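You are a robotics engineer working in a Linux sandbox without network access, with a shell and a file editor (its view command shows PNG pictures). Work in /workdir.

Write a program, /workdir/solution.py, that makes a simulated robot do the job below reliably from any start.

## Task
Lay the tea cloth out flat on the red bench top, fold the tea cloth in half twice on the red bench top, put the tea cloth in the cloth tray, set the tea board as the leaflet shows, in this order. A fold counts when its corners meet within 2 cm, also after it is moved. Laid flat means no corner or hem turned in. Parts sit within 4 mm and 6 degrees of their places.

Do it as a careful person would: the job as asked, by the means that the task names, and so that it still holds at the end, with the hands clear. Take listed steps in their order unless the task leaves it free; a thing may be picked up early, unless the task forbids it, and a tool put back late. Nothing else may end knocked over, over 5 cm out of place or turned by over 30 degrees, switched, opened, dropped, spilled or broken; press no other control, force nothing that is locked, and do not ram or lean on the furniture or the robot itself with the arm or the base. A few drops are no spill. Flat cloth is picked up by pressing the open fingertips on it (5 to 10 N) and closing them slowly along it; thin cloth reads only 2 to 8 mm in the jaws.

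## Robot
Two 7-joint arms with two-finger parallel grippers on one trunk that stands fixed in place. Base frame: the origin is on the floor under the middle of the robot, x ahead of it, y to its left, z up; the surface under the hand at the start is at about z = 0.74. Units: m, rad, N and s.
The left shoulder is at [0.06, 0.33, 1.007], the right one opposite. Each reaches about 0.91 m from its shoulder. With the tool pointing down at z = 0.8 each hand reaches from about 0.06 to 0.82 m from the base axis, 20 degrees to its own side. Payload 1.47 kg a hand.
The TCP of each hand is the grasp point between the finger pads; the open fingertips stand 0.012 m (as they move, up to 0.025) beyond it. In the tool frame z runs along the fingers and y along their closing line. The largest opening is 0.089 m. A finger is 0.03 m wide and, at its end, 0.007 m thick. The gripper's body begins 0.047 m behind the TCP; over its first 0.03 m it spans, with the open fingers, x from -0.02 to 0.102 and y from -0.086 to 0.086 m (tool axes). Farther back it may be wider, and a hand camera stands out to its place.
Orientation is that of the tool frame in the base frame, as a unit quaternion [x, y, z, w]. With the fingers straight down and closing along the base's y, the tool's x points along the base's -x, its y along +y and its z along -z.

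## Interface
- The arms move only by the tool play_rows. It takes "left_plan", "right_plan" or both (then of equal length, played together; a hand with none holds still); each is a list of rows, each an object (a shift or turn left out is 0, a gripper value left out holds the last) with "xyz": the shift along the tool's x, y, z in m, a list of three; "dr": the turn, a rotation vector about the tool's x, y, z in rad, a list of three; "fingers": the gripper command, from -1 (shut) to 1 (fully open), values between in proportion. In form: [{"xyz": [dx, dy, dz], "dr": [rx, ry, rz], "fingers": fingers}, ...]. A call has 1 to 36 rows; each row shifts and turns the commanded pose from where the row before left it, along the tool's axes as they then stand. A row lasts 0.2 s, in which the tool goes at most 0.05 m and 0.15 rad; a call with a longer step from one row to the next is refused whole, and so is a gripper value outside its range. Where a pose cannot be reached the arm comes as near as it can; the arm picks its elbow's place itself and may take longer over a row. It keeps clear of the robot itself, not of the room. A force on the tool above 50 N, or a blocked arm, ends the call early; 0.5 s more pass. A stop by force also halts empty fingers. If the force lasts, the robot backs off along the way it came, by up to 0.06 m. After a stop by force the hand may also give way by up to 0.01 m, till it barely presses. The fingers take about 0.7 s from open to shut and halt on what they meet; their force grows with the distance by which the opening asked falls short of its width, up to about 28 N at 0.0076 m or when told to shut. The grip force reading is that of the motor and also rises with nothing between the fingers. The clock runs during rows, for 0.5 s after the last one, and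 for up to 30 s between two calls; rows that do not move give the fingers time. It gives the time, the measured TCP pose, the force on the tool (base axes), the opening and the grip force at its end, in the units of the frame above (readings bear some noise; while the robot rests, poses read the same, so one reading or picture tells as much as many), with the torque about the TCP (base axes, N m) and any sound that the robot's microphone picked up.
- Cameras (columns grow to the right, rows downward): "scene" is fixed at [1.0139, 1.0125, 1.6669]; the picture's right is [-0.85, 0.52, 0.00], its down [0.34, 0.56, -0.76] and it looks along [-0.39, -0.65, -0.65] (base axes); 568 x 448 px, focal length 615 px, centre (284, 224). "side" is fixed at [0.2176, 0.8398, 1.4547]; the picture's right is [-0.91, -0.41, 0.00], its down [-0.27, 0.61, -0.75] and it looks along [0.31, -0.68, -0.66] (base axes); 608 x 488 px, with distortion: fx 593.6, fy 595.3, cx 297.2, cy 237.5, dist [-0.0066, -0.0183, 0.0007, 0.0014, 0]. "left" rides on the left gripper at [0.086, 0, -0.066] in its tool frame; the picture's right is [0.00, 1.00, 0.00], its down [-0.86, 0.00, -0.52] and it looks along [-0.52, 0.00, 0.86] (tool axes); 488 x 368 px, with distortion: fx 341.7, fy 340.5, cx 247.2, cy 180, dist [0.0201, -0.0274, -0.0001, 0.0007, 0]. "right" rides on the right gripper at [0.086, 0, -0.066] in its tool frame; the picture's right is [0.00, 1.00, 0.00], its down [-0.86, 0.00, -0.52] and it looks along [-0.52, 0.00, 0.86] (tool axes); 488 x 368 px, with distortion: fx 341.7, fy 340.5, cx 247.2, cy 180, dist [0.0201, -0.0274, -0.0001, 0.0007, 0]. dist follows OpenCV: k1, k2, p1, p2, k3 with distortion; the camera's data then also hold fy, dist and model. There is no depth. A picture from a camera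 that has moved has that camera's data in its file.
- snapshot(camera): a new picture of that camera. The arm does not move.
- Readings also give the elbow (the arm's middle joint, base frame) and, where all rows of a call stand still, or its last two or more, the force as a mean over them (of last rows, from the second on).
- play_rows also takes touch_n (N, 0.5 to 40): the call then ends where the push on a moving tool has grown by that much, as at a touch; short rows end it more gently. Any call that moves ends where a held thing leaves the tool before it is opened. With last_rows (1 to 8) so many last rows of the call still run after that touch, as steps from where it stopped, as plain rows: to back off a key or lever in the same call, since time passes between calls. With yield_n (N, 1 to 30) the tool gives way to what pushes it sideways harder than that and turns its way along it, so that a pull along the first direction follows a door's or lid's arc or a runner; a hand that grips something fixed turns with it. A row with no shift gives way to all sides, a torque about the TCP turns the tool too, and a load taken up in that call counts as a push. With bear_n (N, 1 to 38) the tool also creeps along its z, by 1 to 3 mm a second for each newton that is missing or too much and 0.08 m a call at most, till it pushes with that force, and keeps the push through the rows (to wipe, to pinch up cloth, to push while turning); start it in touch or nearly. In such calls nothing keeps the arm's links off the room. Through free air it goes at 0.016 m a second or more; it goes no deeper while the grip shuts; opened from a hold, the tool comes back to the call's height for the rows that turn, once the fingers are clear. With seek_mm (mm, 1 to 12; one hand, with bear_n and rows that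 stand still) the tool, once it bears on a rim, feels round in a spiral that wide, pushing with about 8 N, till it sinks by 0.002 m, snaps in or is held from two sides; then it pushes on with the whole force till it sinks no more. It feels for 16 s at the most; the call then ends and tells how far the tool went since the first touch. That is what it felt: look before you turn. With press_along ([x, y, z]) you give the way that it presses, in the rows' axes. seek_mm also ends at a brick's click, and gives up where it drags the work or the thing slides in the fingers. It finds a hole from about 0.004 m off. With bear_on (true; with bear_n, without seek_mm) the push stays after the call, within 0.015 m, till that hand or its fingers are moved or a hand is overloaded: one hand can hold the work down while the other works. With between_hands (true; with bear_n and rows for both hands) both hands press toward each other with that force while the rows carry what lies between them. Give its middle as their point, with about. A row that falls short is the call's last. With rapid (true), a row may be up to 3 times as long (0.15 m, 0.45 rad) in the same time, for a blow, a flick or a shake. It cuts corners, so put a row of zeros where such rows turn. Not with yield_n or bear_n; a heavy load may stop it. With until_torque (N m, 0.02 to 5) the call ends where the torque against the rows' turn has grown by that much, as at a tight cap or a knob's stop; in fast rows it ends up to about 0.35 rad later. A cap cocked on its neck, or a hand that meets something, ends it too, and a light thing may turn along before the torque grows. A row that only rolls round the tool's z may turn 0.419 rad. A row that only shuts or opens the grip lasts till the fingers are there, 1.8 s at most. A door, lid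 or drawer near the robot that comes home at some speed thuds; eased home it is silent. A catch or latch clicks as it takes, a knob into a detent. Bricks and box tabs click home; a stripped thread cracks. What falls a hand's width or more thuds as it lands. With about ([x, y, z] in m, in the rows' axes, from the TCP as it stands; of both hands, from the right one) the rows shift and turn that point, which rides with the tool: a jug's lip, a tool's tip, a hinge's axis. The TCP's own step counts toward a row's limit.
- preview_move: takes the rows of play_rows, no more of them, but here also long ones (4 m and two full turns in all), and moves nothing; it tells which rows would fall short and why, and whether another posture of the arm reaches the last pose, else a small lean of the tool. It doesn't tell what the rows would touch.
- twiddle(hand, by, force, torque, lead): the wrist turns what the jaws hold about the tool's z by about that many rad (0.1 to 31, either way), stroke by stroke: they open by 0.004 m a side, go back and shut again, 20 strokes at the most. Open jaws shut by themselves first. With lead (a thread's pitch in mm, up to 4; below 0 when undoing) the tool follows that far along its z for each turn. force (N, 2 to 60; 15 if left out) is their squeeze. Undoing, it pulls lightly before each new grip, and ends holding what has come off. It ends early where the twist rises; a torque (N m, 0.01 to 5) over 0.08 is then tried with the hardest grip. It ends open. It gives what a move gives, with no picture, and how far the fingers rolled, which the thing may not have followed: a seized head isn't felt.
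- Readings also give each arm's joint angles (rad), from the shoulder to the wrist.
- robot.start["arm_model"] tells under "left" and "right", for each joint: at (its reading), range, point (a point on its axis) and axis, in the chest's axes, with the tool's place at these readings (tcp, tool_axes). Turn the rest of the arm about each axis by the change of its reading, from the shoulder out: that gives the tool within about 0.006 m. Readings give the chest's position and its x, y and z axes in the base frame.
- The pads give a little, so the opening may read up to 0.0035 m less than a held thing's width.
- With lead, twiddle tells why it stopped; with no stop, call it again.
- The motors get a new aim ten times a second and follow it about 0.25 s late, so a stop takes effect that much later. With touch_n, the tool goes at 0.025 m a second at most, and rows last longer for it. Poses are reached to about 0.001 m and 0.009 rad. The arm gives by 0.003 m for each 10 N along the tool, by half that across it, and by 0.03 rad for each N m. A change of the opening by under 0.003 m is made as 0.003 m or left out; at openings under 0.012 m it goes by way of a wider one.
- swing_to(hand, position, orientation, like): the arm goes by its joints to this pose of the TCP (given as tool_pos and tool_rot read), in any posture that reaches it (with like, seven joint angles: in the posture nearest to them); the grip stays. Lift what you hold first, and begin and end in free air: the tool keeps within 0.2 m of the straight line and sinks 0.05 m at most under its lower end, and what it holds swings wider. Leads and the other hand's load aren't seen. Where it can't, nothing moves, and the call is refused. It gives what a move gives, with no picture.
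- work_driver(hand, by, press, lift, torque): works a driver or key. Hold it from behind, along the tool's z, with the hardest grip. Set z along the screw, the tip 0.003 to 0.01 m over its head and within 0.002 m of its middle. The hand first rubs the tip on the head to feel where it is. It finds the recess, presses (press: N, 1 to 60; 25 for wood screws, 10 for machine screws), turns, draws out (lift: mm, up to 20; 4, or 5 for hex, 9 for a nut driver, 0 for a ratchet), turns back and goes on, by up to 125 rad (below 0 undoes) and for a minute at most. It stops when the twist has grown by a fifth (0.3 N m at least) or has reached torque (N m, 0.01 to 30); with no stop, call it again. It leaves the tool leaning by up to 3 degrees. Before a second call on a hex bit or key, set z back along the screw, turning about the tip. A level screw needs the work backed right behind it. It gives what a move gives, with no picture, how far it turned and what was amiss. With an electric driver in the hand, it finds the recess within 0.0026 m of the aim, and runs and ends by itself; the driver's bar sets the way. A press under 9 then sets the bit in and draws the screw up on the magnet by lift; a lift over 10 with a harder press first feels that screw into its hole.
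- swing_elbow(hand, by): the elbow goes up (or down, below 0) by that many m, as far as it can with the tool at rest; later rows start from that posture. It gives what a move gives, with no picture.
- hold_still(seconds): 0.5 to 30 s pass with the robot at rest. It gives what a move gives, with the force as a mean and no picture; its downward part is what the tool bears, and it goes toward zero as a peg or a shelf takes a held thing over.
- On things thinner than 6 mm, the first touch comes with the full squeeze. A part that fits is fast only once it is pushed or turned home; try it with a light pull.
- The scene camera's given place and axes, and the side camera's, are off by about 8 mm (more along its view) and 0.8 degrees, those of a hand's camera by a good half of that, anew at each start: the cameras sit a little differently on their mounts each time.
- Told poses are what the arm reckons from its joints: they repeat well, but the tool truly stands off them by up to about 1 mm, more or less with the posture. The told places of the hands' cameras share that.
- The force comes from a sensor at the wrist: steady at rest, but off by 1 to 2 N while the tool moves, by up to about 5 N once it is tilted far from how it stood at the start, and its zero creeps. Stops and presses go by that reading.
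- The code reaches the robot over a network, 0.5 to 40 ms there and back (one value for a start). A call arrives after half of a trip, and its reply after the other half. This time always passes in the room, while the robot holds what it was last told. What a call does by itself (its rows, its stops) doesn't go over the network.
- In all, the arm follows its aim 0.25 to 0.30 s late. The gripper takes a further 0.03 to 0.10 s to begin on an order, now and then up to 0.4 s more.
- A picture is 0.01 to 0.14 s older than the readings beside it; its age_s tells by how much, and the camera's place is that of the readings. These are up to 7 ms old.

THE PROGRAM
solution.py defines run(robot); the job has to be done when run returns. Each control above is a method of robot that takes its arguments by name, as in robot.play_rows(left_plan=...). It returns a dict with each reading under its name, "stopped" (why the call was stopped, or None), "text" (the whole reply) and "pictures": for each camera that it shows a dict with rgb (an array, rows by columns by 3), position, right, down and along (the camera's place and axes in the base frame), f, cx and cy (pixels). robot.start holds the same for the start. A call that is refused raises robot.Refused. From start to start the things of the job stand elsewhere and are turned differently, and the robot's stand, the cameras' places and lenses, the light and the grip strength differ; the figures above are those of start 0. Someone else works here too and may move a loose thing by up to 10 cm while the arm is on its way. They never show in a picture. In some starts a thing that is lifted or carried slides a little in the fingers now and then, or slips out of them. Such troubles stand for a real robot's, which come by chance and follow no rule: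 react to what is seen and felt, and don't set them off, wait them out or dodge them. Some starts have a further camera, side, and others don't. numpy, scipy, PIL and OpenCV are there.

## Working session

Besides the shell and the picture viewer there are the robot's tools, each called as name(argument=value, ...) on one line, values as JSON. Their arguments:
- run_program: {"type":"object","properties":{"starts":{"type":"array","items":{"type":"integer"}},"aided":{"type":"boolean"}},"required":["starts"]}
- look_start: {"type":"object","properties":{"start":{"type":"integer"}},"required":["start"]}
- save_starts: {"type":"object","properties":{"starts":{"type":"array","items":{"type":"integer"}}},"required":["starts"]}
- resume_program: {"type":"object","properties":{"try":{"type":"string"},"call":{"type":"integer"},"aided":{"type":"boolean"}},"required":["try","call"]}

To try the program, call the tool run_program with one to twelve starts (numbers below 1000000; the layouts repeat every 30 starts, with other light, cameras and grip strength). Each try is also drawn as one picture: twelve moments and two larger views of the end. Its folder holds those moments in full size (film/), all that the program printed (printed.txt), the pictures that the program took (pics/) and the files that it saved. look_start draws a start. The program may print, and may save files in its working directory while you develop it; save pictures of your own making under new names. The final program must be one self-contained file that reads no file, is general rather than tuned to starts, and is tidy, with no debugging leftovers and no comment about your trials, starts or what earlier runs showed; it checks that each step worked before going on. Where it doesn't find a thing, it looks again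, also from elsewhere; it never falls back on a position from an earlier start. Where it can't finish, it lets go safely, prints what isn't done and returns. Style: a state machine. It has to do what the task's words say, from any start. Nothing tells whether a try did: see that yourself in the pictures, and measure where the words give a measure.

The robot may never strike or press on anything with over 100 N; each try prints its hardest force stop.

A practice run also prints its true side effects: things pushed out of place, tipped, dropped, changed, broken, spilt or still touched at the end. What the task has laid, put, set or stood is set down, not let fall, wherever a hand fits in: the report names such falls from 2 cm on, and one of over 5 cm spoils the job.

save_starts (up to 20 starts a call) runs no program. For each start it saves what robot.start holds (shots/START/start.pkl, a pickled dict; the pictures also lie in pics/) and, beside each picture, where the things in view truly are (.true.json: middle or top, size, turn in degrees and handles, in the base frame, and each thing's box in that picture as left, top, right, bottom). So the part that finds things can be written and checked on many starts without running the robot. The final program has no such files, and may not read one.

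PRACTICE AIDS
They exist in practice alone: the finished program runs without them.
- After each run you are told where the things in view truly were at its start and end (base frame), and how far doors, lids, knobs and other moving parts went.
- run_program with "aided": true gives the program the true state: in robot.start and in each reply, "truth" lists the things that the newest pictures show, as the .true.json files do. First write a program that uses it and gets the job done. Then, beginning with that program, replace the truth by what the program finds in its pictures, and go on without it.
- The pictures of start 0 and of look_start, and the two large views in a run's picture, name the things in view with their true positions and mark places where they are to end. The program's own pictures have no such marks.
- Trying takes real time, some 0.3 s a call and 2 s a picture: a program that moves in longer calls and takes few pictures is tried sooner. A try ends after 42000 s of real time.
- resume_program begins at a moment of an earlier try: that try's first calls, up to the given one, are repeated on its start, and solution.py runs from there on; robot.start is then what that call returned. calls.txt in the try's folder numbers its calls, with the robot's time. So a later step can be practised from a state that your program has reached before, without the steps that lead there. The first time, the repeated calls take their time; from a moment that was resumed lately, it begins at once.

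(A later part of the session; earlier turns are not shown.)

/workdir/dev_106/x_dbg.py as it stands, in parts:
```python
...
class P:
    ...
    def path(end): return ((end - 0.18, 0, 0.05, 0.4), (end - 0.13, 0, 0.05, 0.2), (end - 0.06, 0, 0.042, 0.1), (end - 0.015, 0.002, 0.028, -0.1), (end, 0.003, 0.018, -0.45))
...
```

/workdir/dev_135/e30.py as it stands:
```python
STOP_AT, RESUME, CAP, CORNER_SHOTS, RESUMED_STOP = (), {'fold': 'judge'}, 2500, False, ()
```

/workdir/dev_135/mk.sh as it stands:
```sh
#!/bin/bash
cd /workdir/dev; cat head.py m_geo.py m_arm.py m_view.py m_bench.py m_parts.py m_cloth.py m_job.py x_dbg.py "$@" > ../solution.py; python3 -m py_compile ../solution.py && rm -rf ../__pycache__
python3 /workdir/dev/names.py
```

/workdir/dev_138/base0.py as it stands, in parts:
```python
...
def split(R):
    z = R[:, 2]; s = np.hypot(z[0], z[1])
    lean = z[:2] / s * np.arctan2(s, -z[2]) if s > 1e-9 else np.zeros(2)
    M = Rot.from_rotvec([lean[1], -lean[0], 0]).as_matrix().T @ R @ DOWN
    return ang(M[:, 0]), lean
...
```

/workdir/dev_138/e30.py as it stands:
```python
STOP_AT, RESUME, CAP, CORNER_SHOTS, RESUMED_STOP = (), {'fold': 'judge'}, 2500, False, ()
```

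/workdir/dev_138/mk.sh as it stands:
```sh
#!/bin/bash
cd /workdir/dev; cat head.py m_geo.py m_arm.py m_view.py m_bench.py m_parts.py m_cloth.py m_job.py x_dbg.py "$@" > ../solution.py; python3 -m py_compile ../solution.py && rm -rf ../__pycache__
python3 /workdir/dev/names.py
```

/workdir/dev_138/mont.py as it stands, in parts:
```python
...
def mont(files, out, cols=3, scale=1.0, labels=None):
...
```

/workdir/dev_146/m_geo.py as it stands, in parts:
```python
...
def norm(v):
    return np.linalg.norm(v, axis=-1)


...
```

```bash
cd /workdir; ls runs/146_start654 | head; cat > dev/ver.py <<'E'
import numpy as np, itertools, sys
def check(name, corners, board, turn, pot, caddy, cups, strainer, lid):
    c=np.array(corners); gap=max(np.linalg.norm(a-b) for a,b in itertools.combinations(c,2))
    best=None
    for t in (turn, turn+180):
        a=np.radians(t); R=np.array([[np.cos(a),-np.sin(a)],[np.sin(a),np.cos(a)]])
        at=lambda p: np.array(board)+R@p
        e=[np.linalg.norm(at([-.048,.038])-p) for p in (pot,strainer,lid)]+[np.linalg.norm(at([.048,.038])-caddy)]
        e+=[min(np.linalg.norm(at([x,-.038])-p) for p in cups) for x in (-.096,-.032,.032,.096)]
        if best is None or max(e)<max(best): best=e
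    print(name,'corners %.1f mm'%(1000*gap),'parts',np.round(1000*np.array(best),1))
E
python3 - <<'E'
import sys; sys.path.insert(0,'/workdir/dev')
from ver import check
check(644,[[0.506, 0.298, 0.751], [0.52, 0.296, 0.754], [0.512, 0.292, 0.746], [0.513, 0.291, 0.747]],[.365,.358],-89,[.403,.407],[.404,.311],[[.325,.452],[.328,.326],[.329,.262],[.326,.389]],[.404,.407],[.405,.407])
check(645,[[0.433, 0.508, 0.757], [0.431, 0.511, 0.751], [0.43, 0.497, 0.748], [0.441, 0.492, 0.746]],[.29,.509],-85,[.324,.56],[.332,.464],[[.255,.473],[.26,.41],[.249,.537],[.243,.601]],[.323,.559],[.324,.56])
check(646,[[0.678, 0.491, 0.75], [0.68, 0.493, 0.752], [0.68, 0.486, 0.753], [0.683, 0.488, 0.749]],[.422,.496],-90,[.46,.543],[.46,.447],[[.384,.527],[.384,.4],[.384,.591],[.385,.465]],[.46,.543],[.461,.543])
check(647,[[0.646, 0.381, 0.746], [0.649, 0.38, 0.748], [0.641, 0.383, 0.749], [0.648, 0.376, 0.751]],[.438,.374],-80,[.466,.429],[.484,.334],[[.384,.463],[.417,.274],[.395,.4],[.406,.335]],[.468,.43],[.468,.431])
check(648,[[0.645, 0.172, 0.756], [0.64, 0.175, 0.746], [0.64, 0.177, 0.748], [0.639, 0.179, 0.757]],[.502,.312],-92,[.541,.358],[.537,.263],[[.465,.345],[.467,.409],[.462,.282],[.461,.217]],[.543,.358],[.542,.358])
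check(649,[[0.65, 0.629, 0.749], [0.659, 0.626, 0.752], [0.652, 0.625, 0.746], [0.651, 0.629, 0.747]],[.434,.586],-85,[.468,.638],[.476,.543],[[.404,.488],[.393,.615],[.398,.55],[.388,.68]],[.468,.639],[.468,.64])
check(650,[[0.616, 0.631, 0.75], [0.615, 0.633, 0.752], [0.615, 0.622, 0.751], [0.615, 0.628, 0.747]],[.45,.593],-79,[.479,.647],[.497,.552],[[.395,.679],[.43,.491],[.408,.618],[.419,.554]],[.479,.646],[.479,.646])
check(651,[[0.527, 0.489, 0.751], [0.528, 0.485, 0.746], [0.529, 0.492, 0.748], [0.52, 0.498, 0.748]],[.36,.468],-86,[.395,.518],[.401,.423],[[.316,.56],[.32,.497],[.323,.433],[.328,.37]],[.396,.518],[.396,.519])
check(652,[[0.579, 0.494, 0.748], [0.586, 0.495, 0.75], [0.588, 0.498, 0.751], [0.581, 0.493, 0.746]],[.397,.424],-87,[.433,.473],[.437,.377],[[.354,.517],[.357,.453],[.364,.326],[.36,.39]],[.432,.472],[.433,.473])
check(653,[[0.591, 0.531, 0.748], [0.584, 0.533, 0.748], [0.586, 0.53, 0.755], [0.593, 0.532, 0.746]],[.349,.627],-93,[.39,.673],[.385,.577],[[.317,.725],[.307,.533],[.313,.66],[.31,.597]],[.391,.674],[.391,.674])
check(654,[[0.528, 0.365, 0.762], [0.523, 0.367, 0.746], [0.519, 0.368, 0.748], [0.524, 0.371, 0.762]],[.379,.395],-91,[.417,.442],[.463,.346],[[.34,.6]],[.417,.44],[.417,.441])
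check(655,[[0.594, 0.257, 0.748], [0.594, 0.259, 0.749], [0.598, 0.255, 0.751], [0.595, 0.258, 0.746]],[.369,.411],-89,[.406,.461],[.407,.365],[[.334,.315],[.333,.378],[.33,.442],[.328,.506]],[.406,.46],[.406,.46])
E
cat dev/m_parts.py
```

```text
calls.txt
film
film.png
pics
printed.txt
solution.py
644 corners 14.5 mm parts [0.9 1.9 2.9 0.4 1.4 0.6 0.8 0.7]
645 corners 22.0 mm parts [0.4 1.3 0.4 0.5 0.8 0.7 0.8 0.5]
646 corners 7.1 mm parts [1.  1.  1.4 1.  1.  1.  1.4 0. ]
647 corners 10.1 mm parts [1.6 2.3 3.3 0.7 1.1 1.1 0.9 1.2]
648 corners 11.7 mm parts [0.9 1.5 0.7 1.3 0.5 0.3 1.1 0.5]
649 corners 9.9 mm parts [0.9 1.9 2.9 1.5 1.7 0.6 1.2 1.1]
650 corners 11.0 mm parts [0.9 1.6 1.6 1.3 1.2 1.6 0.4 1.1]
651 corners 15.4 mm parts [0.7 1.5 1.5 0.3 1.3 0.3 1.4 0.9]
652 corners 10.3 mm parts [1.1 2.  1.1 1.2 0.9 1.  0.7 0.2]
653 corners 11.6 mm parts [0.5 1.9 1.9 0.6 0.9 1.  0.6 1. ]
654 corners 16.9 mm parts [  0.9   2.5   1.6  46.8 108.4 172.3 236.3 300.3]
655 corners 6.6 mm parts [1.4 0.4 0.4 1.6 1.4 0.6 1.5 1.5]
# The place of a part on the board: its recess, the level of its foot, and that of the rim it passes.
Seat = namedtuple("Seat", "kind recess base rim")
SEATS = (Seat(POT, 0, 0.012, BOARD_TOP), Seat(STRAINER, 0, 0.0375, 0.074), Seat(LID, 0, 0.07, 0.0825),
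         Seat(CADDY, 1, 0.012, BOARD_TOP), *(Seat(CUP, recess, 0.012, BOARD_TOP) for recess in (2, 3, 4, 5)))
LEANS = (0, 0.15, -0.15, 0.3, -0.3, 0.45, -0.45, 0.6)


def grip_pose(kind, at, base, yaw, lean):
    """The pose that holds an upright part. The hand leans about its closing line, away from the camera's side."""
    height = base + kind.grip + tip_length(kind.width) * np.cos(lean) + 0.013 * abs(np.sin(lean)) * (kind.height - kind.grip < 0.015)
    pose = np.r_[above(at, height), yaw, -lean * heading(yaw)]
    pose[:2] -= np.clip(height - base - kind.height + 0.004, 0, None) * np.tan(lean) * -heading(yaw)
    return pose


def in_reach(hand, pose):
    return 0.18 < wrist_distance(hand, pose) < 0.636 and abs(twist(hand, pose, pose[3])) < 2.45


class Parts:
    """Moves the parts of the tea set."""

    def __init__(self, arms, bench):
        self.arms, self.bench = arms, bench
        self.lost_at = np.zeros(2)

    def best_pose(self, hand, poses, width, skip):
        """The cost and the pose of the best of those poses that are in reach and have room."""
        other = {OTHER[hand]: self.arms.rest[OTHER[hand]]}
        poses = [pose for pose in poses if in_reach(hand, pose) and arm_gap({hand: pose, **other}) > 0.03]
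        if not poses:
            return np.inf, None
        gaps = self.bench.gaps(poses, width, skip)
        strain = np.array([abs(twist(hand, pose, pose[3])) for pose in poses])
        costs = np.where(gaps > 0.001, 100 * np.maximum(0.018 - gaps, 0) + 0.05 * strain + np.maximum(strain - 2, 0), np.inf)
        return costs.min(), poses[np.argmin(costs)]

    def holding(self, hand, part, at, base, lean, play):
        """The best pose to hold a part at a place, with the jaws wider than it by some play."""
        poses = [grip_pose(part.kind, at, base, easy_yaw(hand, at) + turn, lean) for turn in np.linspace(-2.4, 2.4, 25)]
        return self.best_pose(hand, poses, part.kind.width + play, [part])

    def plan(self, hand, part, at, base, play):
        """The cost, lean and both end poses of a carry."""
        best = (np.inf, 0, None, None)
        for lean in LEANS:
            if 2 * abs(lean) < best[0]:
                (first, start), (second, end) = (self.holding(hand, part, *place, lean, room)
                                                 for place, room in (((part.at, part.base), 0.02), ((at, base), play)))
                best = min(best, (first + second + 2 * abs(lean), lean, start, end), key=lambda option: option[0])
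        return best

    def route(self, hand, end, shape, margin, floor, skip=(), lean=None):
        """The lowest short way to a pose that clears all things. With a lean, it keeps a part upright."""
        start = self.arms.pose(hand)
        ends = np.array([start, end])
        ends[:, 3] = [twist(hand, pose, pose[3]) for pose in ends]
        middle, length = ends[:, :2].mean(0), norm(ends[1, :2] - ends[0, :2])
        side = across(unit(ends[1, :2] - ends[0, :2]))
        share = np.linspace(0, 1, 4 + int(length / 0.015))[:, None]
        best = (np.inf, None)
        for bow in sorted(np.arange(-0.3, 0.31, 0.03), key=abs):
            for skew in (1, 0.5, 2):
                poses = ends[0] + share * (ends[1] - ends[0])
                poses[:, :2] += bow * side * np.sin(PI * share ** skew)
                cost = norm(np.diff(poses[:, :2], axis=0)).sum()
                if cost >= best[0] or abs(bow) > length:
                    continue
                poses[:, 3] += [easy_yaw(hand, pose) for pose in poses]
                if lean is not None:
                    poses[:, 4:] = [-lean * heading(yaw) for yaw in poses[:, 3]]
                    poses[:, 2] = floor
                centres = placed(poses, shape)
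                distances, heights = self.bench.surroundings(centres, skip)
                room = shape[:, 3:] + margin * (heights < 0.125)
                over = (shape[:, 3:] + max(margin, 0.01)) * np.sqrt(np.maximum(1 - (distances.clip(0) / room) ** 2, 0))
                lifts = np.where(distances < room, BENCH_Z + heights + over - centres[..., 2:], 0)
                lifts = ndimage.maximum_filter1d(lifts.max((1, 2)).clip(0), 3)
                poses[:, 2] += lifts
                cost += 15 * lifts.max() + 15 * lifts.mean() + 5 * np.maximum(0.33 - reach(hand, poses), 0).mean()
                cost += 2 * np.mean(self.bench.inset(poses) < 0.03) * (lean is not None)
                if cost < best[0] and all(in_reach(hand, pose) for pose in poses[1:-1:2]):
                    best = (cost, poses)
        if best[1] is None:
            raise Trouble("the %s hand has no free way" % hand)
        return best[1]

    def retire(self, hand):
        arms = self.arms
        if norm(arms.pose(hand)[:3] - arms.rest[hand][:3]) > 0.03:
            arms.move({hand: [*self.route(hand, arms.rest[hand], hand_shape(OPEN), 0.02, 0)[2:-1:2], arms.rest[hand]]})
        arms.park([hand])

    def travel(self, hand, pose, width):
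        """Takes an empty hand to a pose, with the other one out of the way."""
        self.retire(OTHER[hand])
        self.arms.move({hand: [*self.route(hand, pose, hand_shape(OPEN), 0.02, 0)[2:-1:2], pose]}, width=width)

    def inspect(self, hand, at, base, yaw):
        """Looks at a place from near by. Returns the parts that show."""
        options = [(abs(turn) + 10 * (distance - 0.2), view_pose(above(at, base + 0.04), distance, yaw + turn, 0.35, hand))
                   for distance in (0.2, 0.26, 0.34) for turn in np.arange(-2.4, 2.5, 0.6)]
        for _, pose in sorted(options, key=lambda option: option[0]):
            if in_reach(hand, pose) and self.bench.gaps([pose], OPEN)[0] > 0.03:
                self.travel(hand, pose, OPEN)
                return find_parts(self.arms.view(hand), base)
        raise Trouble("the %s hand cannot look at a part" % hand)

    def locate(self, hand, part, yaw):
        """Finds the place of a part anew from near by, if need be from several sides."""
        for turn in (0, 1.2, -1.2, 0):
            seen = [other.at for other in self.inspect(hand, part.at, part.base, yaw + turn)
                    if other.kind is part.kind and norm(other.at - part.at) < 0.03]
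            if seen:
                moved, part.at = norm(seen[0] - part.at), seen[0]
                if moved < 0.015:
                    return
        raise Trouble("the %s is not where it was" % part.kind.name)

    def take(self, hand, part, at, base, play):
        """Takes a part for a carry. Returns the lean and the pose at the carry's end."""
        arms, kind = self.arms, part.kind
        if arms.askew(hand):
            self.retire(hand)
        start = self.plan(hand, part, at, base, play)[2]
        if part.shown:
            self.locate(hand, part, easy_yaw(hand, part.at) if start is None else start[3])
        if abs(arms.last[hand + "_joint angles"][2]) > 1.1:
            dbg(log, "WOUND", np.array(arms.last[hand + "_joint angles"][:3]))
            self.retire(hand)
        _, lean, start, end = self.plan(hand, part, at, base, play)
        if start is None:
            raise Trouble("the %s cannot be taken" % kind.name)
        dbg(part_error, arms, part, "seen lean %.2f twists %.1f %.1f" % (lean, twist(hand, start, start[3]), twist(hand, end, end[3])))
        over = start + [0, 0, kind.height - kind.grip + 0.015, 0, 0, 0]
        self.travel(hand, over + [0, 0, 0.04, 0, 0, 0], kind.width + 0.02)
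        if arms.move({hand: [over, start]}, step=0.005, touch_n=6 if part.shown else 3) and part.shown:
            arms.shift([hand], [0, 0, 0.07], rapid=False)
            raise Trouble("the hand met something over the " + kind.name)
        arms.grip([hand], 0)
        if abs(arms.width(hand) - kind.width + 0.001) > 0.005:
            dbg(log, "width", arms.width(hand))
            self.let_go(hand, kind.width + 0.02)
            raise Trouble("the grip on the %s is not right" % kind.name)
        return lean, end

    def let_go(self, hand, width):
        self.arms.grip([hand], width)
        self.arms.shift([hand], [0, 0, 0.05], step=0.025, rapid=False)

    def carry(self, hand, part, lean, end, rim, skip=()):
        """Carries a part low over the bench till it hangs over the rim of its place."""
        arms, kind = self.arms, part.kind
        start = arms.pose(hand)
        shape = hand_shape(kind.width)
        bottom = above(part.at, part.base + 0.004) - start[:3] + np.c_[(kind.radius - 0.004) * FAN[::4], np.zeros(8)]
        shape = np.vstack([shape, np.c_[bottom @ rotation(start), np.full(8, 0.004)]])
        floor = start[2] - part.base + 0.01
        margin = np.clip(self.bench.gaps([start, end], kind.width, [part, *skip]).min() - 0.004, 0.002, 0.01)
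        poses = self.route(hand, end, shape, margin, floor, [part, *skip], lean)
        hover = np.r_[end[:2], floor + rim - 0.002, end[3:]]
        poses[-1, 2] = max(poses[-1, 2], hover[2])
        dbg(log, "   carry", len(poses), "top %.3f" % (poses[:, 2].max() - floor), "w", arms.width(hand), "lean", lean, "gap %.3f" % margin, end[:4], "q", np.array(arms.last[hand + "_joint angles"][:3]))
        arms.move({hand: [*poses, hover]}, step=0.02)

    def lower(self, hand, pose):
        """Lowers a part till it bears on something. Returns how far above the pose that is."""
        arms = self.arms
        for _ in range(2):
            arms.move({hand: np.r_[pose[:2], arms.pose(hand)[2] - 0.001, pose[3:]]}, step=0.005, touch_n=4)
        dbg(log, "   hover", (arms.pose(hand) - pose)[:2] * 1000)
        arms.move({hand: pose - [0, 0, 0.025, 0, 0, 0]}, step=0.003, touch_n=4)
        return arms.pose(hand)[2] - pose[2]

    @contextmanager
    def holding_on(self, hand, kind):
        """Lets go of a part after a carry; if that went wrong, it is first lowered where it hangs."""
        try:
            yield
        except Trouble:
            dbg(log, "   CARRY FAILED", self.arms.width(hand), self.arms.pose(hand), self.arms.last["time"])
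            self.lost_at = self.arms.pose(hand)[:2]
            if self.arms.width(hand) > kind.width - 0.008:
                self.arms.shift([hand], [0, 0, BENCH_Z + 0.02 - self.arms.pose(hand)[2]], step=0.004, touch_n=4)
            raise
        finally:
            self.let_go(hand, kind.width + 0.009)

    def relay(self, hand, part, at):
        """Stands a part at another place of the bench."""
        lean, end = self.take(hand, part, at, 0.0, 0.02)
        with self.holding_on(hand, part.kind):
            self.carry(hand, part, lean, end, 0.0)
            self.lower(hand, end)
        part.at, part.base, part.shown = at, 0.0, 1.0

    def seat(self, part, seat):
        """Sets a part into its place on the board, or else stands it back where it was."""
        arms, bench = self.arms, self.bench
        at = bench.place_of(seat)
        lean, end = self.take("left", part, at, seat.base, 0.008)
        start = arms.pose("left")
        with self.holding_on("left", part.kind):
            self.carry("left", part, lean, end, seat.rim)
            short = self.lower("left", end)
            dbg(log, "   SEAT", part.kind.name, "dz %.4f" % short, (arms.pose("left")[:2] - end[:2]) * 1000)
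            if short > 0.002:
                arms.play({"left": [{}] * 3}, bear_n=8, seek_mm=4, press_along=(rotation(end).T @ [0, 0, -1]).tolist())
                short = arms.pose("left")[2] - end[2]
                dbg(log, "   SEEK dz %.4f" % short, (arms.pose("left")[:2] - end[:2]) * 1000)
            if short > 0.002:
                arms.shift(["left"], [0, 0, seat.rim + 0.008 - seat.base], step=0.01)
                self.carry("left", Part(part.kind, at, seat.rim + 0.008), lean, start, 0.0, [part])
                self.lower("left", start)
        if not -0.007 < short <= 0.002:
            raise Trouble("the %s does not go into its place" % part.kind.name)
        part.at, part.base = at, seat.base
        bench.loose.remove(part)
        bench.seated[seat] = part

    def review_board(self):
        """Looks where the board is, whether the parts on it are in their places, and whether others stand on it."""
        bench = self.bench
        self.travel("left", bench.board_pose(0.36), OPEN)
        view = self.arms.view("left")
        bench.take_board(fit_board([view], bench.board, self.arms.mounts["left"], False)[0])
        dbg(save_board, self, view)
        for recess in {seat.recess for seat in bench.seated}:
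            seat = max((seat for seat in bench.seated if seat.recess == recess), key=lambda seat: seat.base)
            at = bench.place_of(seat)
            looks = chain([find_parts(view, seat.base)], (self.inspect("left", at, seat.base, easy_yaw("left", at) + turn) for turn in (0, 1.5, -1.5)))
            if not any(part.kind is seat.kind and norm(part.at - at) < 0.005 for parts in looks for part in parts):
                print("the %s is not in its place" % seat.kind.name)
                dbg(log, "NOT IN PLACE", seat.kind.name, seat.recess)
                del bench.seated[seat]
        return view

    def strays(self, view, seat):
        """The parts for a seat that stand on the board without having been set there. One that
        was lost over the seat, and shows upright nowhere, is taken to lie askew in it."""
        bench = self.bench
        at, seated = bench.place_of(seat), list(bench.seated.values())
        parts = [part for part in find_parts(view, seat.base) if norm(part.at - at) < 0.008]
        parts += [part for part in find_parts(view, BOARD_TOP) if bench.board.distance(part.at) < 0
                  and all(norm(part.at - other.at) > 0.025 for other in parts + seated)]
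        if norm(self.lost_at - at) < 0.03 and sum(part.kind is seat.kind for part in parts + seated + bench.loose) < seat.kind.count:
            parts.append(Part(seat.kind, at, seat.base + 0.005, shown=0.0))
        return [part for part in parts if part.kind is seat.kind]

    def move_aside(self, part, cost):
        """Stands a part at the free place with the least cost, by the hand that does it best, if one can."""
        bench = self.bench
        places = MAP.points()[::4, ::4].reshape(-1, 2)
        places = places[bench.inset(places) > 0.05]
        distances, heights = bench.surroundings(places, [part])
        room = (distances - np.where(heights > 0.066, 0.05, 0)).min(-1)
        costs = np.where(room > 0.05, cost(places) + 5 * np.maximum(0.07 - room, 0), np.inf)
        best = (np.inf, None, None)
        for hand in HANDS:
            if any(np.isfinite(self.holding(hand, part, part.at, part.base, lean, 0.02)[0]) for lean in LEANS):
                own = np.where(abs(reach(hand, places) - 0.485) < 0.215, costs, np.inf)
                for index in np.argsort(own)[:120:8]:
                    if own[index] < best[0]:
                        effort = self.plan(hand, part, places[index], 0.0, 0.02)[0] + 20 * max(0.3 - reach(hand, part.at), 0)
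                        best = min(best, (own[index] + effort, hand, places[index]), key=lambda option: option[0])
                        if np.isfinite(effort):
                            break
        if best[1] is None:
            return False
        dbg(log, "relay", part.kind.name, best[1], part.at, best[2])
        self.relay(best[1], part, best[2])
        return True

    def bring_near(self, part, seat):
        """Stands a part elsewhere on the bench if it is on the board, where it may be tilted, or if the left
        hand cannot take it to its place. Returns whether it did."""
        if (not part.base and 0.28 < reach("left", part.at) < 0.7
                and np.isfinite(self.plan("left", part, self.bench.place_of(seat), seat.base, 0.008)[0])):
            return False
        if not self.move_aside(part, lambda places: norm(places - part.at) + 10 * np.maximum(abs(reach("left", places) - 0.48) - 0.14, 0)
                               + 10 * np.maximum(self.arms.rest["right"][1] + 0.33 - places[:, 1], 0) + (norm(places - part.at) < 0.05)):
            raise Trouble("the %s is out of reach" % part.kind.name)
        return True
```

View /workdir/runs/146_start654/film.png

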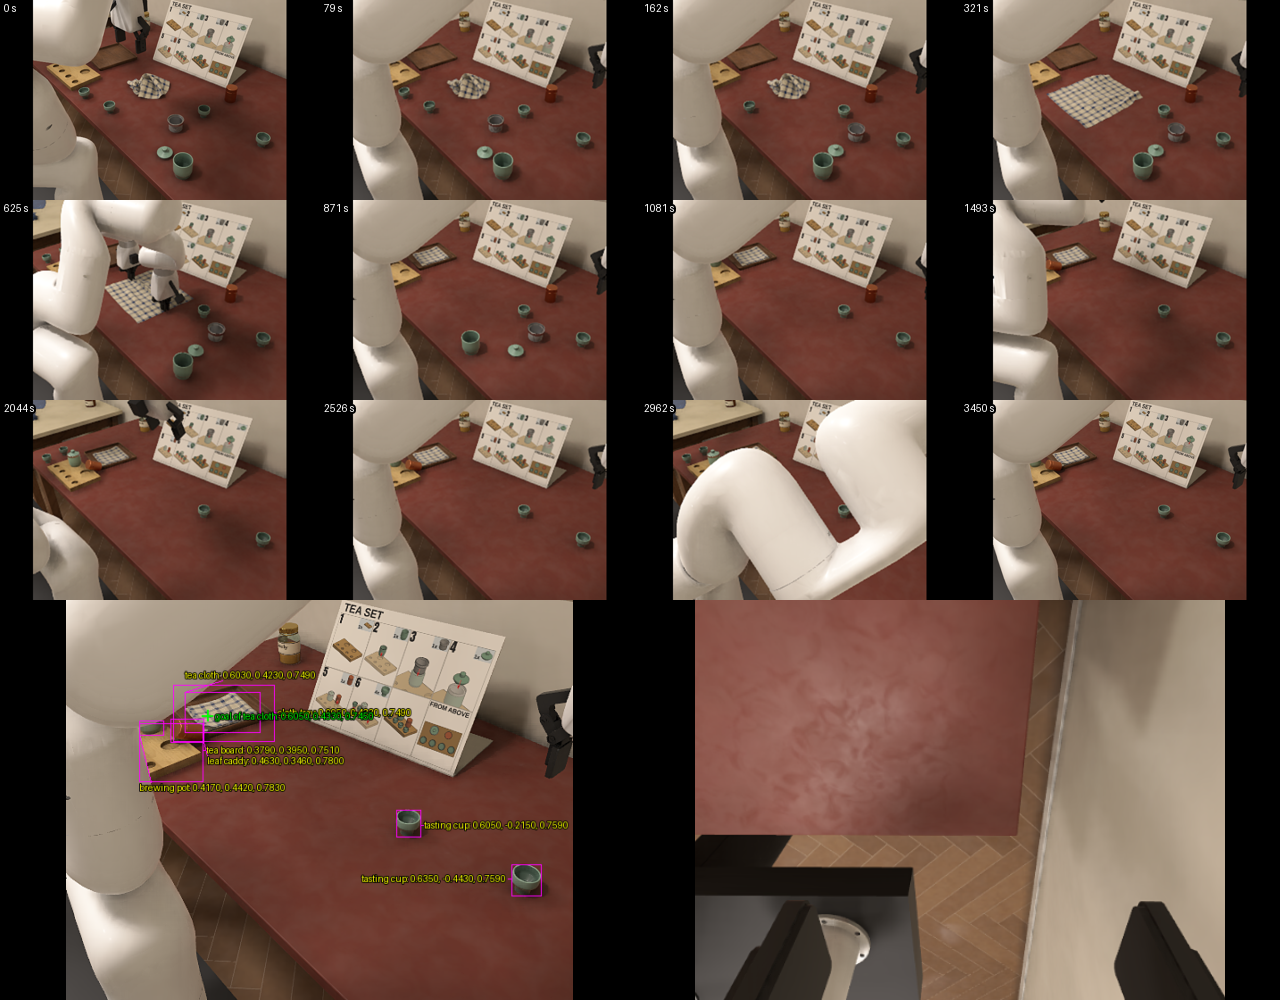

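```bash
cd /workdir; head -3 runs/146_start654/calls.txt | cut -c1-300; awk '{print}' runs/146_start654/calls.txt | cut -c1-220 | sed -n '500,600p'; ls runs/146_start654/pics | wc -l
```

```text
1 3.5 s swing_to
2 7.2 s swing_to
3 9.3 s play_rows
500 1015.8 s hold_still
501 1015.8 s snapshot
502 1017.4 s play_rows
503 1018.4 s hold_still
504 1021.8 s play_rows
505 1023.0 s play_rows
506 1026.4 s play_rows
507 1027.4 s hold_still
508 1028.1 s play_rows
509 1029.2 s hold_still
510 1029.9 s play_rows
511 1030.9 s hold_still
512 1032.2 s play_rows
513 1033.2 s play_rows
514 1034.4 s play_rows
515 1037.8 s play_rows
516 1040.0 s play_rows
517 1041.0 s hold_still
518 1041.0 s snapshot
519 1048.7 s play_rows
520 1049.7 s hold_still
521 1049.7 s snapshot
522 1051.9 s play_rows
523 1052.9 s hold_still
524 1056.5 s play_rows
525 1057.7 s play_rows
526 1066.1 s play_rows
527 1069.5 s play_rows
528 1070.5 s hold_still
529 1071.2 s play_rows
530 1072.2 s hold_still
531 1073.0 s play_rows
532 1074.0 s hold_still
533 1076.2 s play_rows
534 1077.2 s play_rows
535 1078.3 s play_rows
536 1079.7 s play_rows
537 1080.7 s hold_still
538 1080.7 s snapshot
539 1084.8 s play_rows
540 1088.3 s play_rows
541 1089.4 s hold_still
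542 1089.4 s snapshot
543 1091.3 s play_rows
544 1092.3 s hold_still
545 1096.4 s play_rows
546 1098.2 s play_rows
547 1103.2 s play_rows
548 1104.2 s hold_still
549 1104.9 s play_rows
550 1105.9 s hold_still
551 1106.7 s play_rows
552 1107.7 s hold_still
553 1109.2 s play_rows
554 1110.1 s play_rows
555 1111.5 s play_rows
556 1115.6 s play_rows
557 1117.8 s play_rows
558 1118.8 s hold_still
559 1118.8 s snapshot
560 1125.5 s play_rows
561 1126.5 s hold_still
562 1126.5 s snapshot
563 1128.5 s play_rows
564 1129.5 s hold_still
565 1133.7 s play_rows
566 1135.4 s play_rows
567 1143.2 s play_rows
568 1144.2 s hold_still
569 1145.0 s play_rows
570 1146.0 s hold_still
571 1146.8 s play_rows
572 1147.8 s hold_still
573 1149.7 s play_rows
574 1150.7 s play_rows
575 1151.8 s play_rows
576 1153.8 s play_rows
577 1154.8 s hold_still
578 1154.8 s snapshot
579 1157.9 s play_rows
580 1158.9 s hold_still
581 1158.9 s snapshot
582 1162.3 s play_rows
583 1163.4 s hold_still
584 1163.4 s snapshot
585 1169.3 s play_rows
586 1170.3 s hold_still
587 1170.3 s snapshot
588 1173.1 s play_rows
589 1173.9 s play_rows
590 1177.2 s play_rows
591 1180.6 s play_rows
592 1181.7 s hold_still
593 1181.7 s snapshot
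594 1182.7 s hold_still
595 1182.7 s snapshot
596 1184.8 s play_rows
597 1185.8 s hold_still
598 1185.8 s snapshot
599 1186.8 s hold_still
600 1186.8 s snapshot
1200
```

```bash
cd /workdir; ls runs/146_start654/pics | grep png | awk -F_ '$1>=530 && $1<=600' | tr '\n' ' '; echo; ls runs/146_start654/film; cat dev/pics.sh; cat dev/mont.py | head -30
```

```text
532_left.png 536_left.png 553_left.png 557_right.png 575_left.png 578_left.png 596_left.png 600_right.png 
00_0s.png
01_79s.png
02_162s.png
03_321s.png
04_625s.png
05_871s.png
06_1081s.png
07_1493s.png
08_2044s.png
09_2526s.png
10_2962s.png
11_3450s.png
#!/bin/bash
# pics.sh cols scale RUN:first-last ... : montage of o*.png
cd /workdir; python3 - "$@" <<'Q'
import sys,glob,os,numpy as np; sys.path.insert(0,'/workdir/dev'); from mont import mont
cols=int(sys.argv[1]); F=[];L=[]
for a in sys.argv[3:]:
    r,n=a.split(':'); p,s=r.split('.'); d=glob.glob('runs/%s_start%s*'%(p,s))[0]; N=[]
    for x in n.split(','):
        x=[int(y) for y in x.split('-')]; N+=range(x[0],x[-1]+1)
    for k in N:
        f=d+'/o%02d.png'%k
        if os.path.exists(f): F.append(f); L.append('%s o%d'%(s,k))
mont(F,'view/a.png',cols,float(sys.argv[2]),L)
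Q
import sys, cv2, numpy as np
def mont(files, out, cols=3, scale=1.0, labels=None):
    ims=[]
    for i,f in enumerate(files):
        im=cv2.imread(f) if isinstance(f,str) else f
        if im is None: im=np.zeros((100,100,3),np.uint8)
        im=cv2.resize(im,None,fx=scale,fy=scale,interpolation=cv2.INTER_AREA if scale<1 else cv2.INTER_CUBIC)
        lab=labels[i] if labels else (f[-28:] if isinstance(f,str) else str(i))
        cv2.putText(im,lab,(4,14),0,0.45,(0,255,255),1)
        ims.append(im)
    h=max(i.shape[0] for i in ims); w=max(i.shape[1] for i in ims)
    rows=(len(ims)+cols-1)//cols
    M=np.zeros((rows*h,cols*w,3),np.uint8)
    for k,im in enumerate(ims):
        r,c=divmod(k,cols); M[r*h:r*h+im.shape[0],c*w:c*w+im.shape[1]]=im
    cv2.imwrite(out,M)
if __name__=='__main__':
    mont(sys.argv[4:],sys.argv[1],int(sys.argv[2]),float(sys.argv[3]))
```

```bash
cd /workdir; cat dev/looks.py; ls runs/146_start654/pics | head -20; grep -c snapshot runs/146_start654/calls.txt; ls runs/146_start654/pics/*.png | wc -l; ls runs/146_start654/pics/*.json | head -3 | xargs -n1 head -c 600
```

```text
"""looks.py RUN kind cols size [from to]: montage of the cloth looks of a clean run; kind j = judge looks, s = stack looks"""
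import sys,json,glob; sys.path.insert(0,'/workdir/dev')
from ld import *
run,kind,cols,size=sys.argv[1],sys.argv[2],int(sys.argv[3]),int(sys.argv[4]); lo,hi=map(int,sys.argv[5:7]) if len(sys.argv)>5 else (0,99999)
def view(f):
    p=json.load(open(f)); p['rgb']=cv2.imread(f[:-4]+'png')[...,::-1].copy(); return S.View(p,.089)
ims=[]
F=sorted(glob.glob('/workdir/runs/%s/pics/*.json'%run),key=lambda f:int(f.split('/')[-1].split('_')[0])); F=[f for f in F if '/000_' not in f and 'true' not in f]
calls=[l.split() for l in open('/workdir/runs/%s/calls.txt'%run) if 'snapshot' in l]
for f,c in zip(F,calls):
    if 'left' not in f or not lo<=int(c[0])<=hi: continue
    p=json.load(open(f)); e,a=np.array(p['position']),np.array(p['along']); d=(.74-e[2])/a[2]; at=(e+d*a)[:2]+[.06*d,0]
    k='j' if abs(d-.53)<.006 else 's' if min(abs(d-.35),abs(d-.3),abs(d-.42))<.004 else ''
    if not k or k not in kind: continue
    h=.25 if k=='j' or d>.4 else .15; G=S.Grid(at-h,at+h,2*h/size); v=view(f); im=v.plan(G,.745)[0][::-1,::-1,::-1][:size,:size].copy()
    cv2.putText(im,'%s %ss'%(c[0],c[1][:-2]),(2,12),0,.42,(0,255,255),1); ims.append(im); print(c[0],f.split('/')[-1],end='; ')
ims+=[0*ims[0]]*(-len(ims)%cols)
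cv2.imwrite('/workdir/view/a.png',np.vstack([np.hstack(ims[i:i+cols]) for i in range(0,len(ims),cols)]))
000_left.json
000_left.png
000_right.json
000_right.png
000_scene.json
000_scene.png
000_side.json
000_side.png
006_left.json
006_left.png
008_right.json
008_right.png
012_left.json
012_left.png
014_right.json
014_right.png
017_left.json
017_left.png
020_right.json
020_right.png
596
600
{"position": [0.3227, 0.215, 1.16], "right": [0.0007, 1.0, -0.0003], "down": [0.8573, -0.0005, 0.5149], "along": [0.5149, -0.0006, -0.8573], "f": 341.7, "cx": 247.2, "cy": 180.0, "fy": 340.5, "dist": [0.0201, -0.0274, -0.0001, 0.0007, 0], "model": "radial", "age_s": 0.05}{"position": [0.29, -0.1089, 1.144], "right": [-0.0004, 1.0, 0.0], "down": [0.8562, 0.0004, 0.5167], "along": [0.5167, 0.0003, -0.8562], "f": 341.7, "cx": 247.2, "cy": 180.0, "fy": 340.5, "dist": [0.0201, -0.0274, -0.0001, 0.0007, 0], "model": "radial", "age_s": 0.049}{"position": [-0.0297, -0.7237, 1.4158], "right": [0.7481, -0.6636, 0.0], "down": [-0.3931, -0.4431, -0.8057], "along": [0.5347, 0.6027, -0.5923], "f": 615.4, "cx": 284.0, "cy": 224.0, "age_s": 0.082}
```

```bash
cd /workdir; cat > dev/snaps.py <<'E'
"""snaps.py RUN cols scale call call-call ...: montage of the snapshots of a clean run by call number"""
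import sys,glob; sys.path.insert(0,'/workdir/dev')
from mont import mont
def files(run):
    F=sorted(glob.glob('/workdir/runs/%s/pics/*.png'%run),key=lambda f:int(f.split('/')[-1].split('_')[0])); F=[f for f in F if '/000_' not in f]
    calls=[l.split() for l in open('/workdir/runs/%s/calls.txt'%run) if 'snapshot' in l]
    return {int(c[0]):(f,c[1]) for f,c in zip(F,calls)}
if __name__=='__main__':
    D=files(sys.argv[1]); N=[]
    for a in sys.argv[4:]:
        a=[int(x) for x in a.split('-')]; N+=[n for n in D if a[0]<=n<=a[-1]]
    mont([D[n][0] for n in N],'/workdir/view/a.png',int(sys.argv[2]),float(sys.argv[3]),['%d %ss %s'%(n,D[n][1],D[n][0].split('/')[-1][:-4]) for n in N])
E
python3 dev/snaps.py 146_start654 3 0.9 538-590
```

```text
(no output)
```

View /workdir/view/a.png

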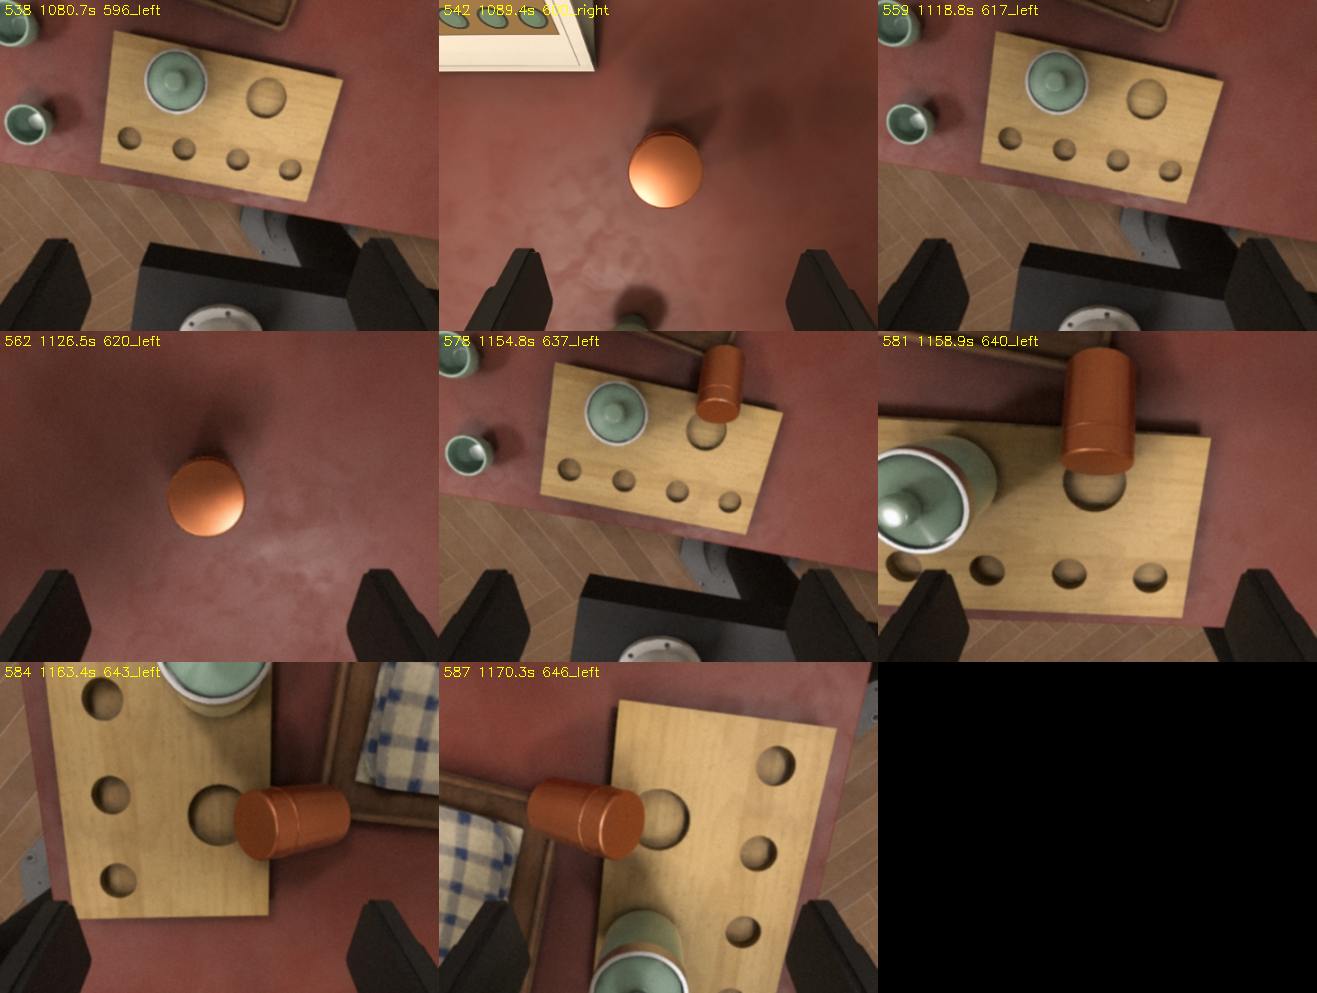

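```bash
cd /workdir; dev/mk.sh e30.py; cat dev/checks.py; grep -n -i "stop\|force" runs/146_start645/calls.txt | cut -c1-250; python3 dev/looks.py 146_start645 js 8 190
```

```text
import sys,glob,re,numpy as np
sys.path.insert(0,'/workdir/dev'); from mont import mont
F=[];L=[]
for d in sorted(glob.glob('/workdir/runs/1[0-9][0-9]_*')):
    try: s=open(d+'/log.txt').read()
    except: continue
    seen=set()
    for m in re.finditer(r'  o(\d+) sides \[(.*?)\] area (\S+) cuts \[(.*?)\] dent (\d+) .*\n\s+max2d (\d+) max3d (\d+).*\nnotch (\S+)',s):
        state=re.findall(r'\n> (\w+) call (\d+)','\n'+s[:m.start()])
        if not state or state[-1] in seen: continue
        seen.add(state[-1]); sd=np.array(m.group(2).split(),int); dent,t2,t3,n=int(m.group(5)),int(m.group(6)),int(m.group(7)),1000*float(m.group(8))
        if np.ptp(sd)>=13 or dent>=8 or n>17 or t3>=17:
            print(d[-12:].replace('_start','.'),state[-1][0][:7],'o'+m.group(1),sd,'ptp',np.ptp(sd),'dent',dent,'notch %d'%n,'cuts',m.group(4),'TRUE',t2,t3)
            F.append('%s/o%02d.png'%(d,int(m.group(1)))); L.append('%s %d'%(d[-3:],t3))
        else: L.append(None)
print(len(L)); L=[l for l in L if l]
import cv2
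F=[cv2.resize(cv2.imread(f)[115:285,115:285],(220,220)) for f in F]; mont(F,'/workdir/view/a.png',6,1,L)
clock 14:20:41
197 232_left.json; 209 246_left.json; 226 264_left.json; 246 286_left.json; 266 308_left.json; 279 322_left.json; 305 350_left.json; 332 379_left.json; 353 401_left.json; 379 429_left.json; 391 441_left.json; 409 460_left.json; 425 477_left.json; 439 492_left.json; 460 514_left.json; 496 551_left.json; 508 564_left.json; 524 580_left.json; 536 593_left.json; 551 608_left.json; 563 621_left.json; 585 643_left.json; 602 661_left.json; 624 684_left.json; 640 700_left.json; 663 724_left.json; 683 745_left.json; 695 757_left.json; 720 783_left.json; 744 807_left.json; 769 833_left.json; 785 849_left.json; 802 867_left.json; 811 876_left.json; 822 887_left.json; 828 893_left.json; 846 912_left.json; 
```

View /workdir/view/a.png

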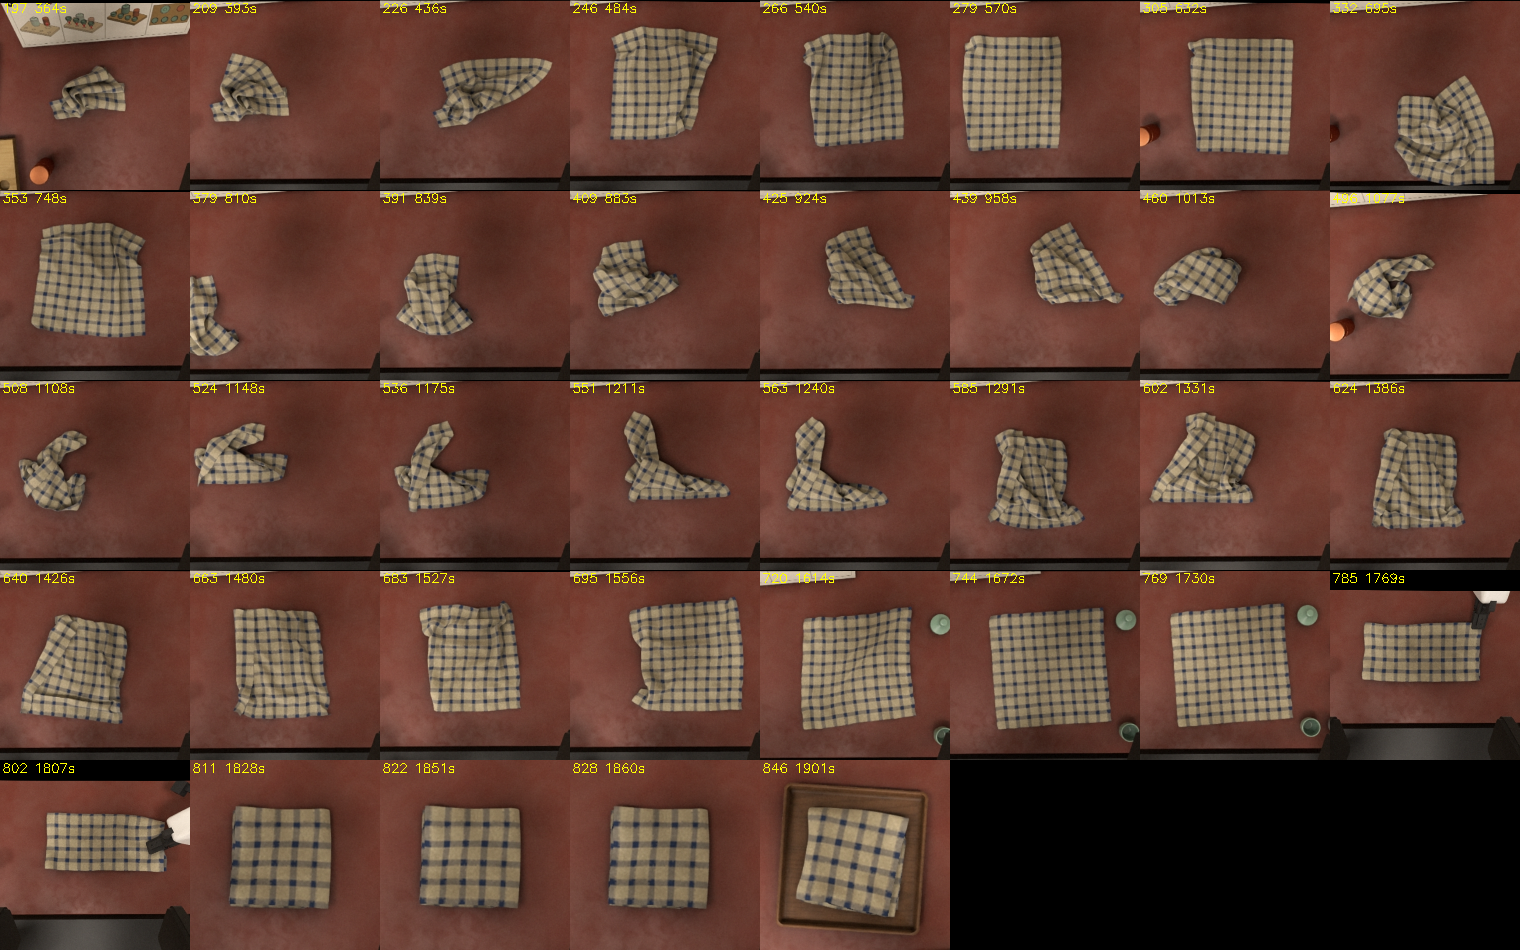

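```bash
cd /workdir; sed -n '279,380p;460,496p' runs/146_start645/calls.txt | awk '{printf "%s %s %s | ", $1,$2,substr($4,1,4)} $4=="snapshot"{print ""}'; cat runs/146_start645/printed.txt; cat dev/ld.py
```

```text
279 570.3 snap | 
280 575.2 play | 281 581.8 play | 282 582.9 hold | 283 584.7 play | 284 585.7 hold | 285 587.6 play | 286 589.9 play | 287 591.9 play | 288 593.0 play | 289 594.3 play | 290 599.0 play | 291 605.9 play | 292 607.0 hold | 293 608.8 play | 294 609.8 hold | 295 611.7 play | 296 614.3 play | 297 616.2 play | 298 617.8 play | 299 618.9 play | 300 623.9 play | 301 626.3 swin | 302 628.0 play | 303 631.7 play | 304 632.7 hold | 305 632.8 snap | 
306 637.4 play | 307 645.3 play | 308 646.3 hold | 309 648.2 play | 310 649.2 hold | 311 651.0 play | 312 653.4 play | 313 655.3 play | 314 656.7 play | 315 658.0 play | 316 663.1 play | 317 664.8 swin | 318 667.2 swin | 319 668.9 play | 320 674.5 play | 321 675.5 hold | 322 677.5 play | 323 678.5 hold | 324 680.3 play | 325 682.7 play | 326 684.6 play | 327 686.0 play | 328 687.3 play | 329 691.0 play | 330 694.0 play | 331 695.0 hold | 332 695.0 snap | 
333 699.5 play | 334 707.0 play | 335 708.0 hold | 336 710.2 play | 337 711.2 hold | 338 713.4 play | 339 716.2 play | 340 717.3 play | 341 722.9 play | 342 723.9 hold | 343 725.3 play | 344 731.2 play | 345 732.0 play | 346 734.9 play | 347 736.1 play | 348 738.0 play | 349 742.0 play | 350 744.3 swin | 351 747.5 play | 352 748.5 hold | 353 748.5 snap | 
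354 752.9 play | 355 758.3 play | 356 759.3 hold | 357 761.2 play | 358 762.2 hold | 359 764.2 play | 360 767.1 play | 361 769.0 play | 362 770.4 play | 363 771.5 play | 364 775.9 play | 365 783.9 play | 366 784.9 hold | 367 786.9 play | 368 787.9 hold | 369 789.9 play | 370 792.2 play | 371 794.2 play | 372 795.3 play | 373 796.5 play | 374 801.8 play | 375 804.7 swin | 376 806.4 play | 377 809.5 play | 378 810.6 hold | 379 810.6 snap | 
380 815.5 play | 460 1013.7 snap | 
461 1018.6 play | 462 1024.8 play | 463 1025.8 hold | 464 1028.5 play | 465 1029.6 hold | 466 1032.4 play | 467 1036.1 play | 468 1038.6 play | 469 1040.6 play | 470 1041.8 play | 471 1042.9 play | 472 1044.3 play | 473 1045.8 play | 474 1046.6 play | 475 1047.7 play | 476 1048.8 play | 477 1050.6 play | 478 1052.3 play | 479 1054.0 play | 480 1055.2 play | 481 1056.9 play | 482 1058.0 play | 483 1059.8 play | 484 1062.2 swin | 485 1064.7 swin | 486 1065.5 swin | 487 1066.2 swin | 488 1067.1 play | 489 1068.1 play | 490 1068.8 play | 491 1071.0 play | 492 1071.7 play | 493 1073.5 play | 494 1076.2 play | 495 1077.2 hold | 496 1077.2 snap | 
draw_hem: a move was stopped: stopped in row 3 (left hand): the force on the tool passed its limit at 60 N (the readings are from after the stop); the commanded pose is now the measured one
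letting go: a move was stopped: stopped in row 3 (right hand): the force on the tool passed its limit at 72 N (the readings are from after the stop); the commanded pose is now the measured one
"""loads a saved state into a Job without a robot"""
import sys,pickle,os,glob; sys.path.insert(0,'/workdir')
import numpy as np,cv2
start=pickle.load(open('/workdir/shots/0/start.pkl','rb'))
import solution as S
class R:
    class Refused(Exception): pass
    start=start
def states(run): return sorted(glob.glob('/workdir/runs/%s/state*.pkl'%run),key=lambda f: float(f.split('state')[-1][:-4]))
def load(f):
    j=S.Job(R()); state,n,j.arms.mounts,j.arms.rest,B,keep=pickle.load(open(f,'rb'))
    j.bench.__dict__.update({k:S.full_state(v) for k,v in B.items()}); j.__dict__.update(keep); j.bench.seated=j.bench.seated or {}
    return j,state
def draw(b,extra=None,k=2):
    C=S.MAP.points(); im=np.zeros(S.MAP.shape+(3,),np.uint8); im[b.top]=(60,60,120)
    im[b.top&(b.hindrance(C,False)>0)]=(90,90,170)
    if extra is not None: im[extra]=(60,140,60)
    im[b.clutter]=(200,200,200)
    for box,c in((b.board,(0,200,230)),(b.tray,(30,80,130)),(b.leaflet,(255,255,255))): im[box.distance(C)<0]=c
    for p in b.loose: im[S.norm(C-p.at)<p.kind.radius]=(200,200,0) if b.hindrance(p.at,False)==0 else (0,0,255)
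    return cv2.resize(im[::-1,::-1][:,:360],None,fx=k,fy=k,interpolation=cv2.INTER_NEAREST)
def sight(run,k,j=None,level=.002):
    d,low,t=pickle.load(open('/workdir/runs/%s/sight%02d.pkl'%(run,k),'rb')); v=S.View.__new__(S.View); v.__dict__.update(d); G=S.Grid(low,low+.6,.0015)
    s=S.Sight(v,G,j.bench.open_cells(G) if j else np.ones(G.shape,bool),level); s.t=t[0] if t else None; s.v=v; s.G=G; return s
```

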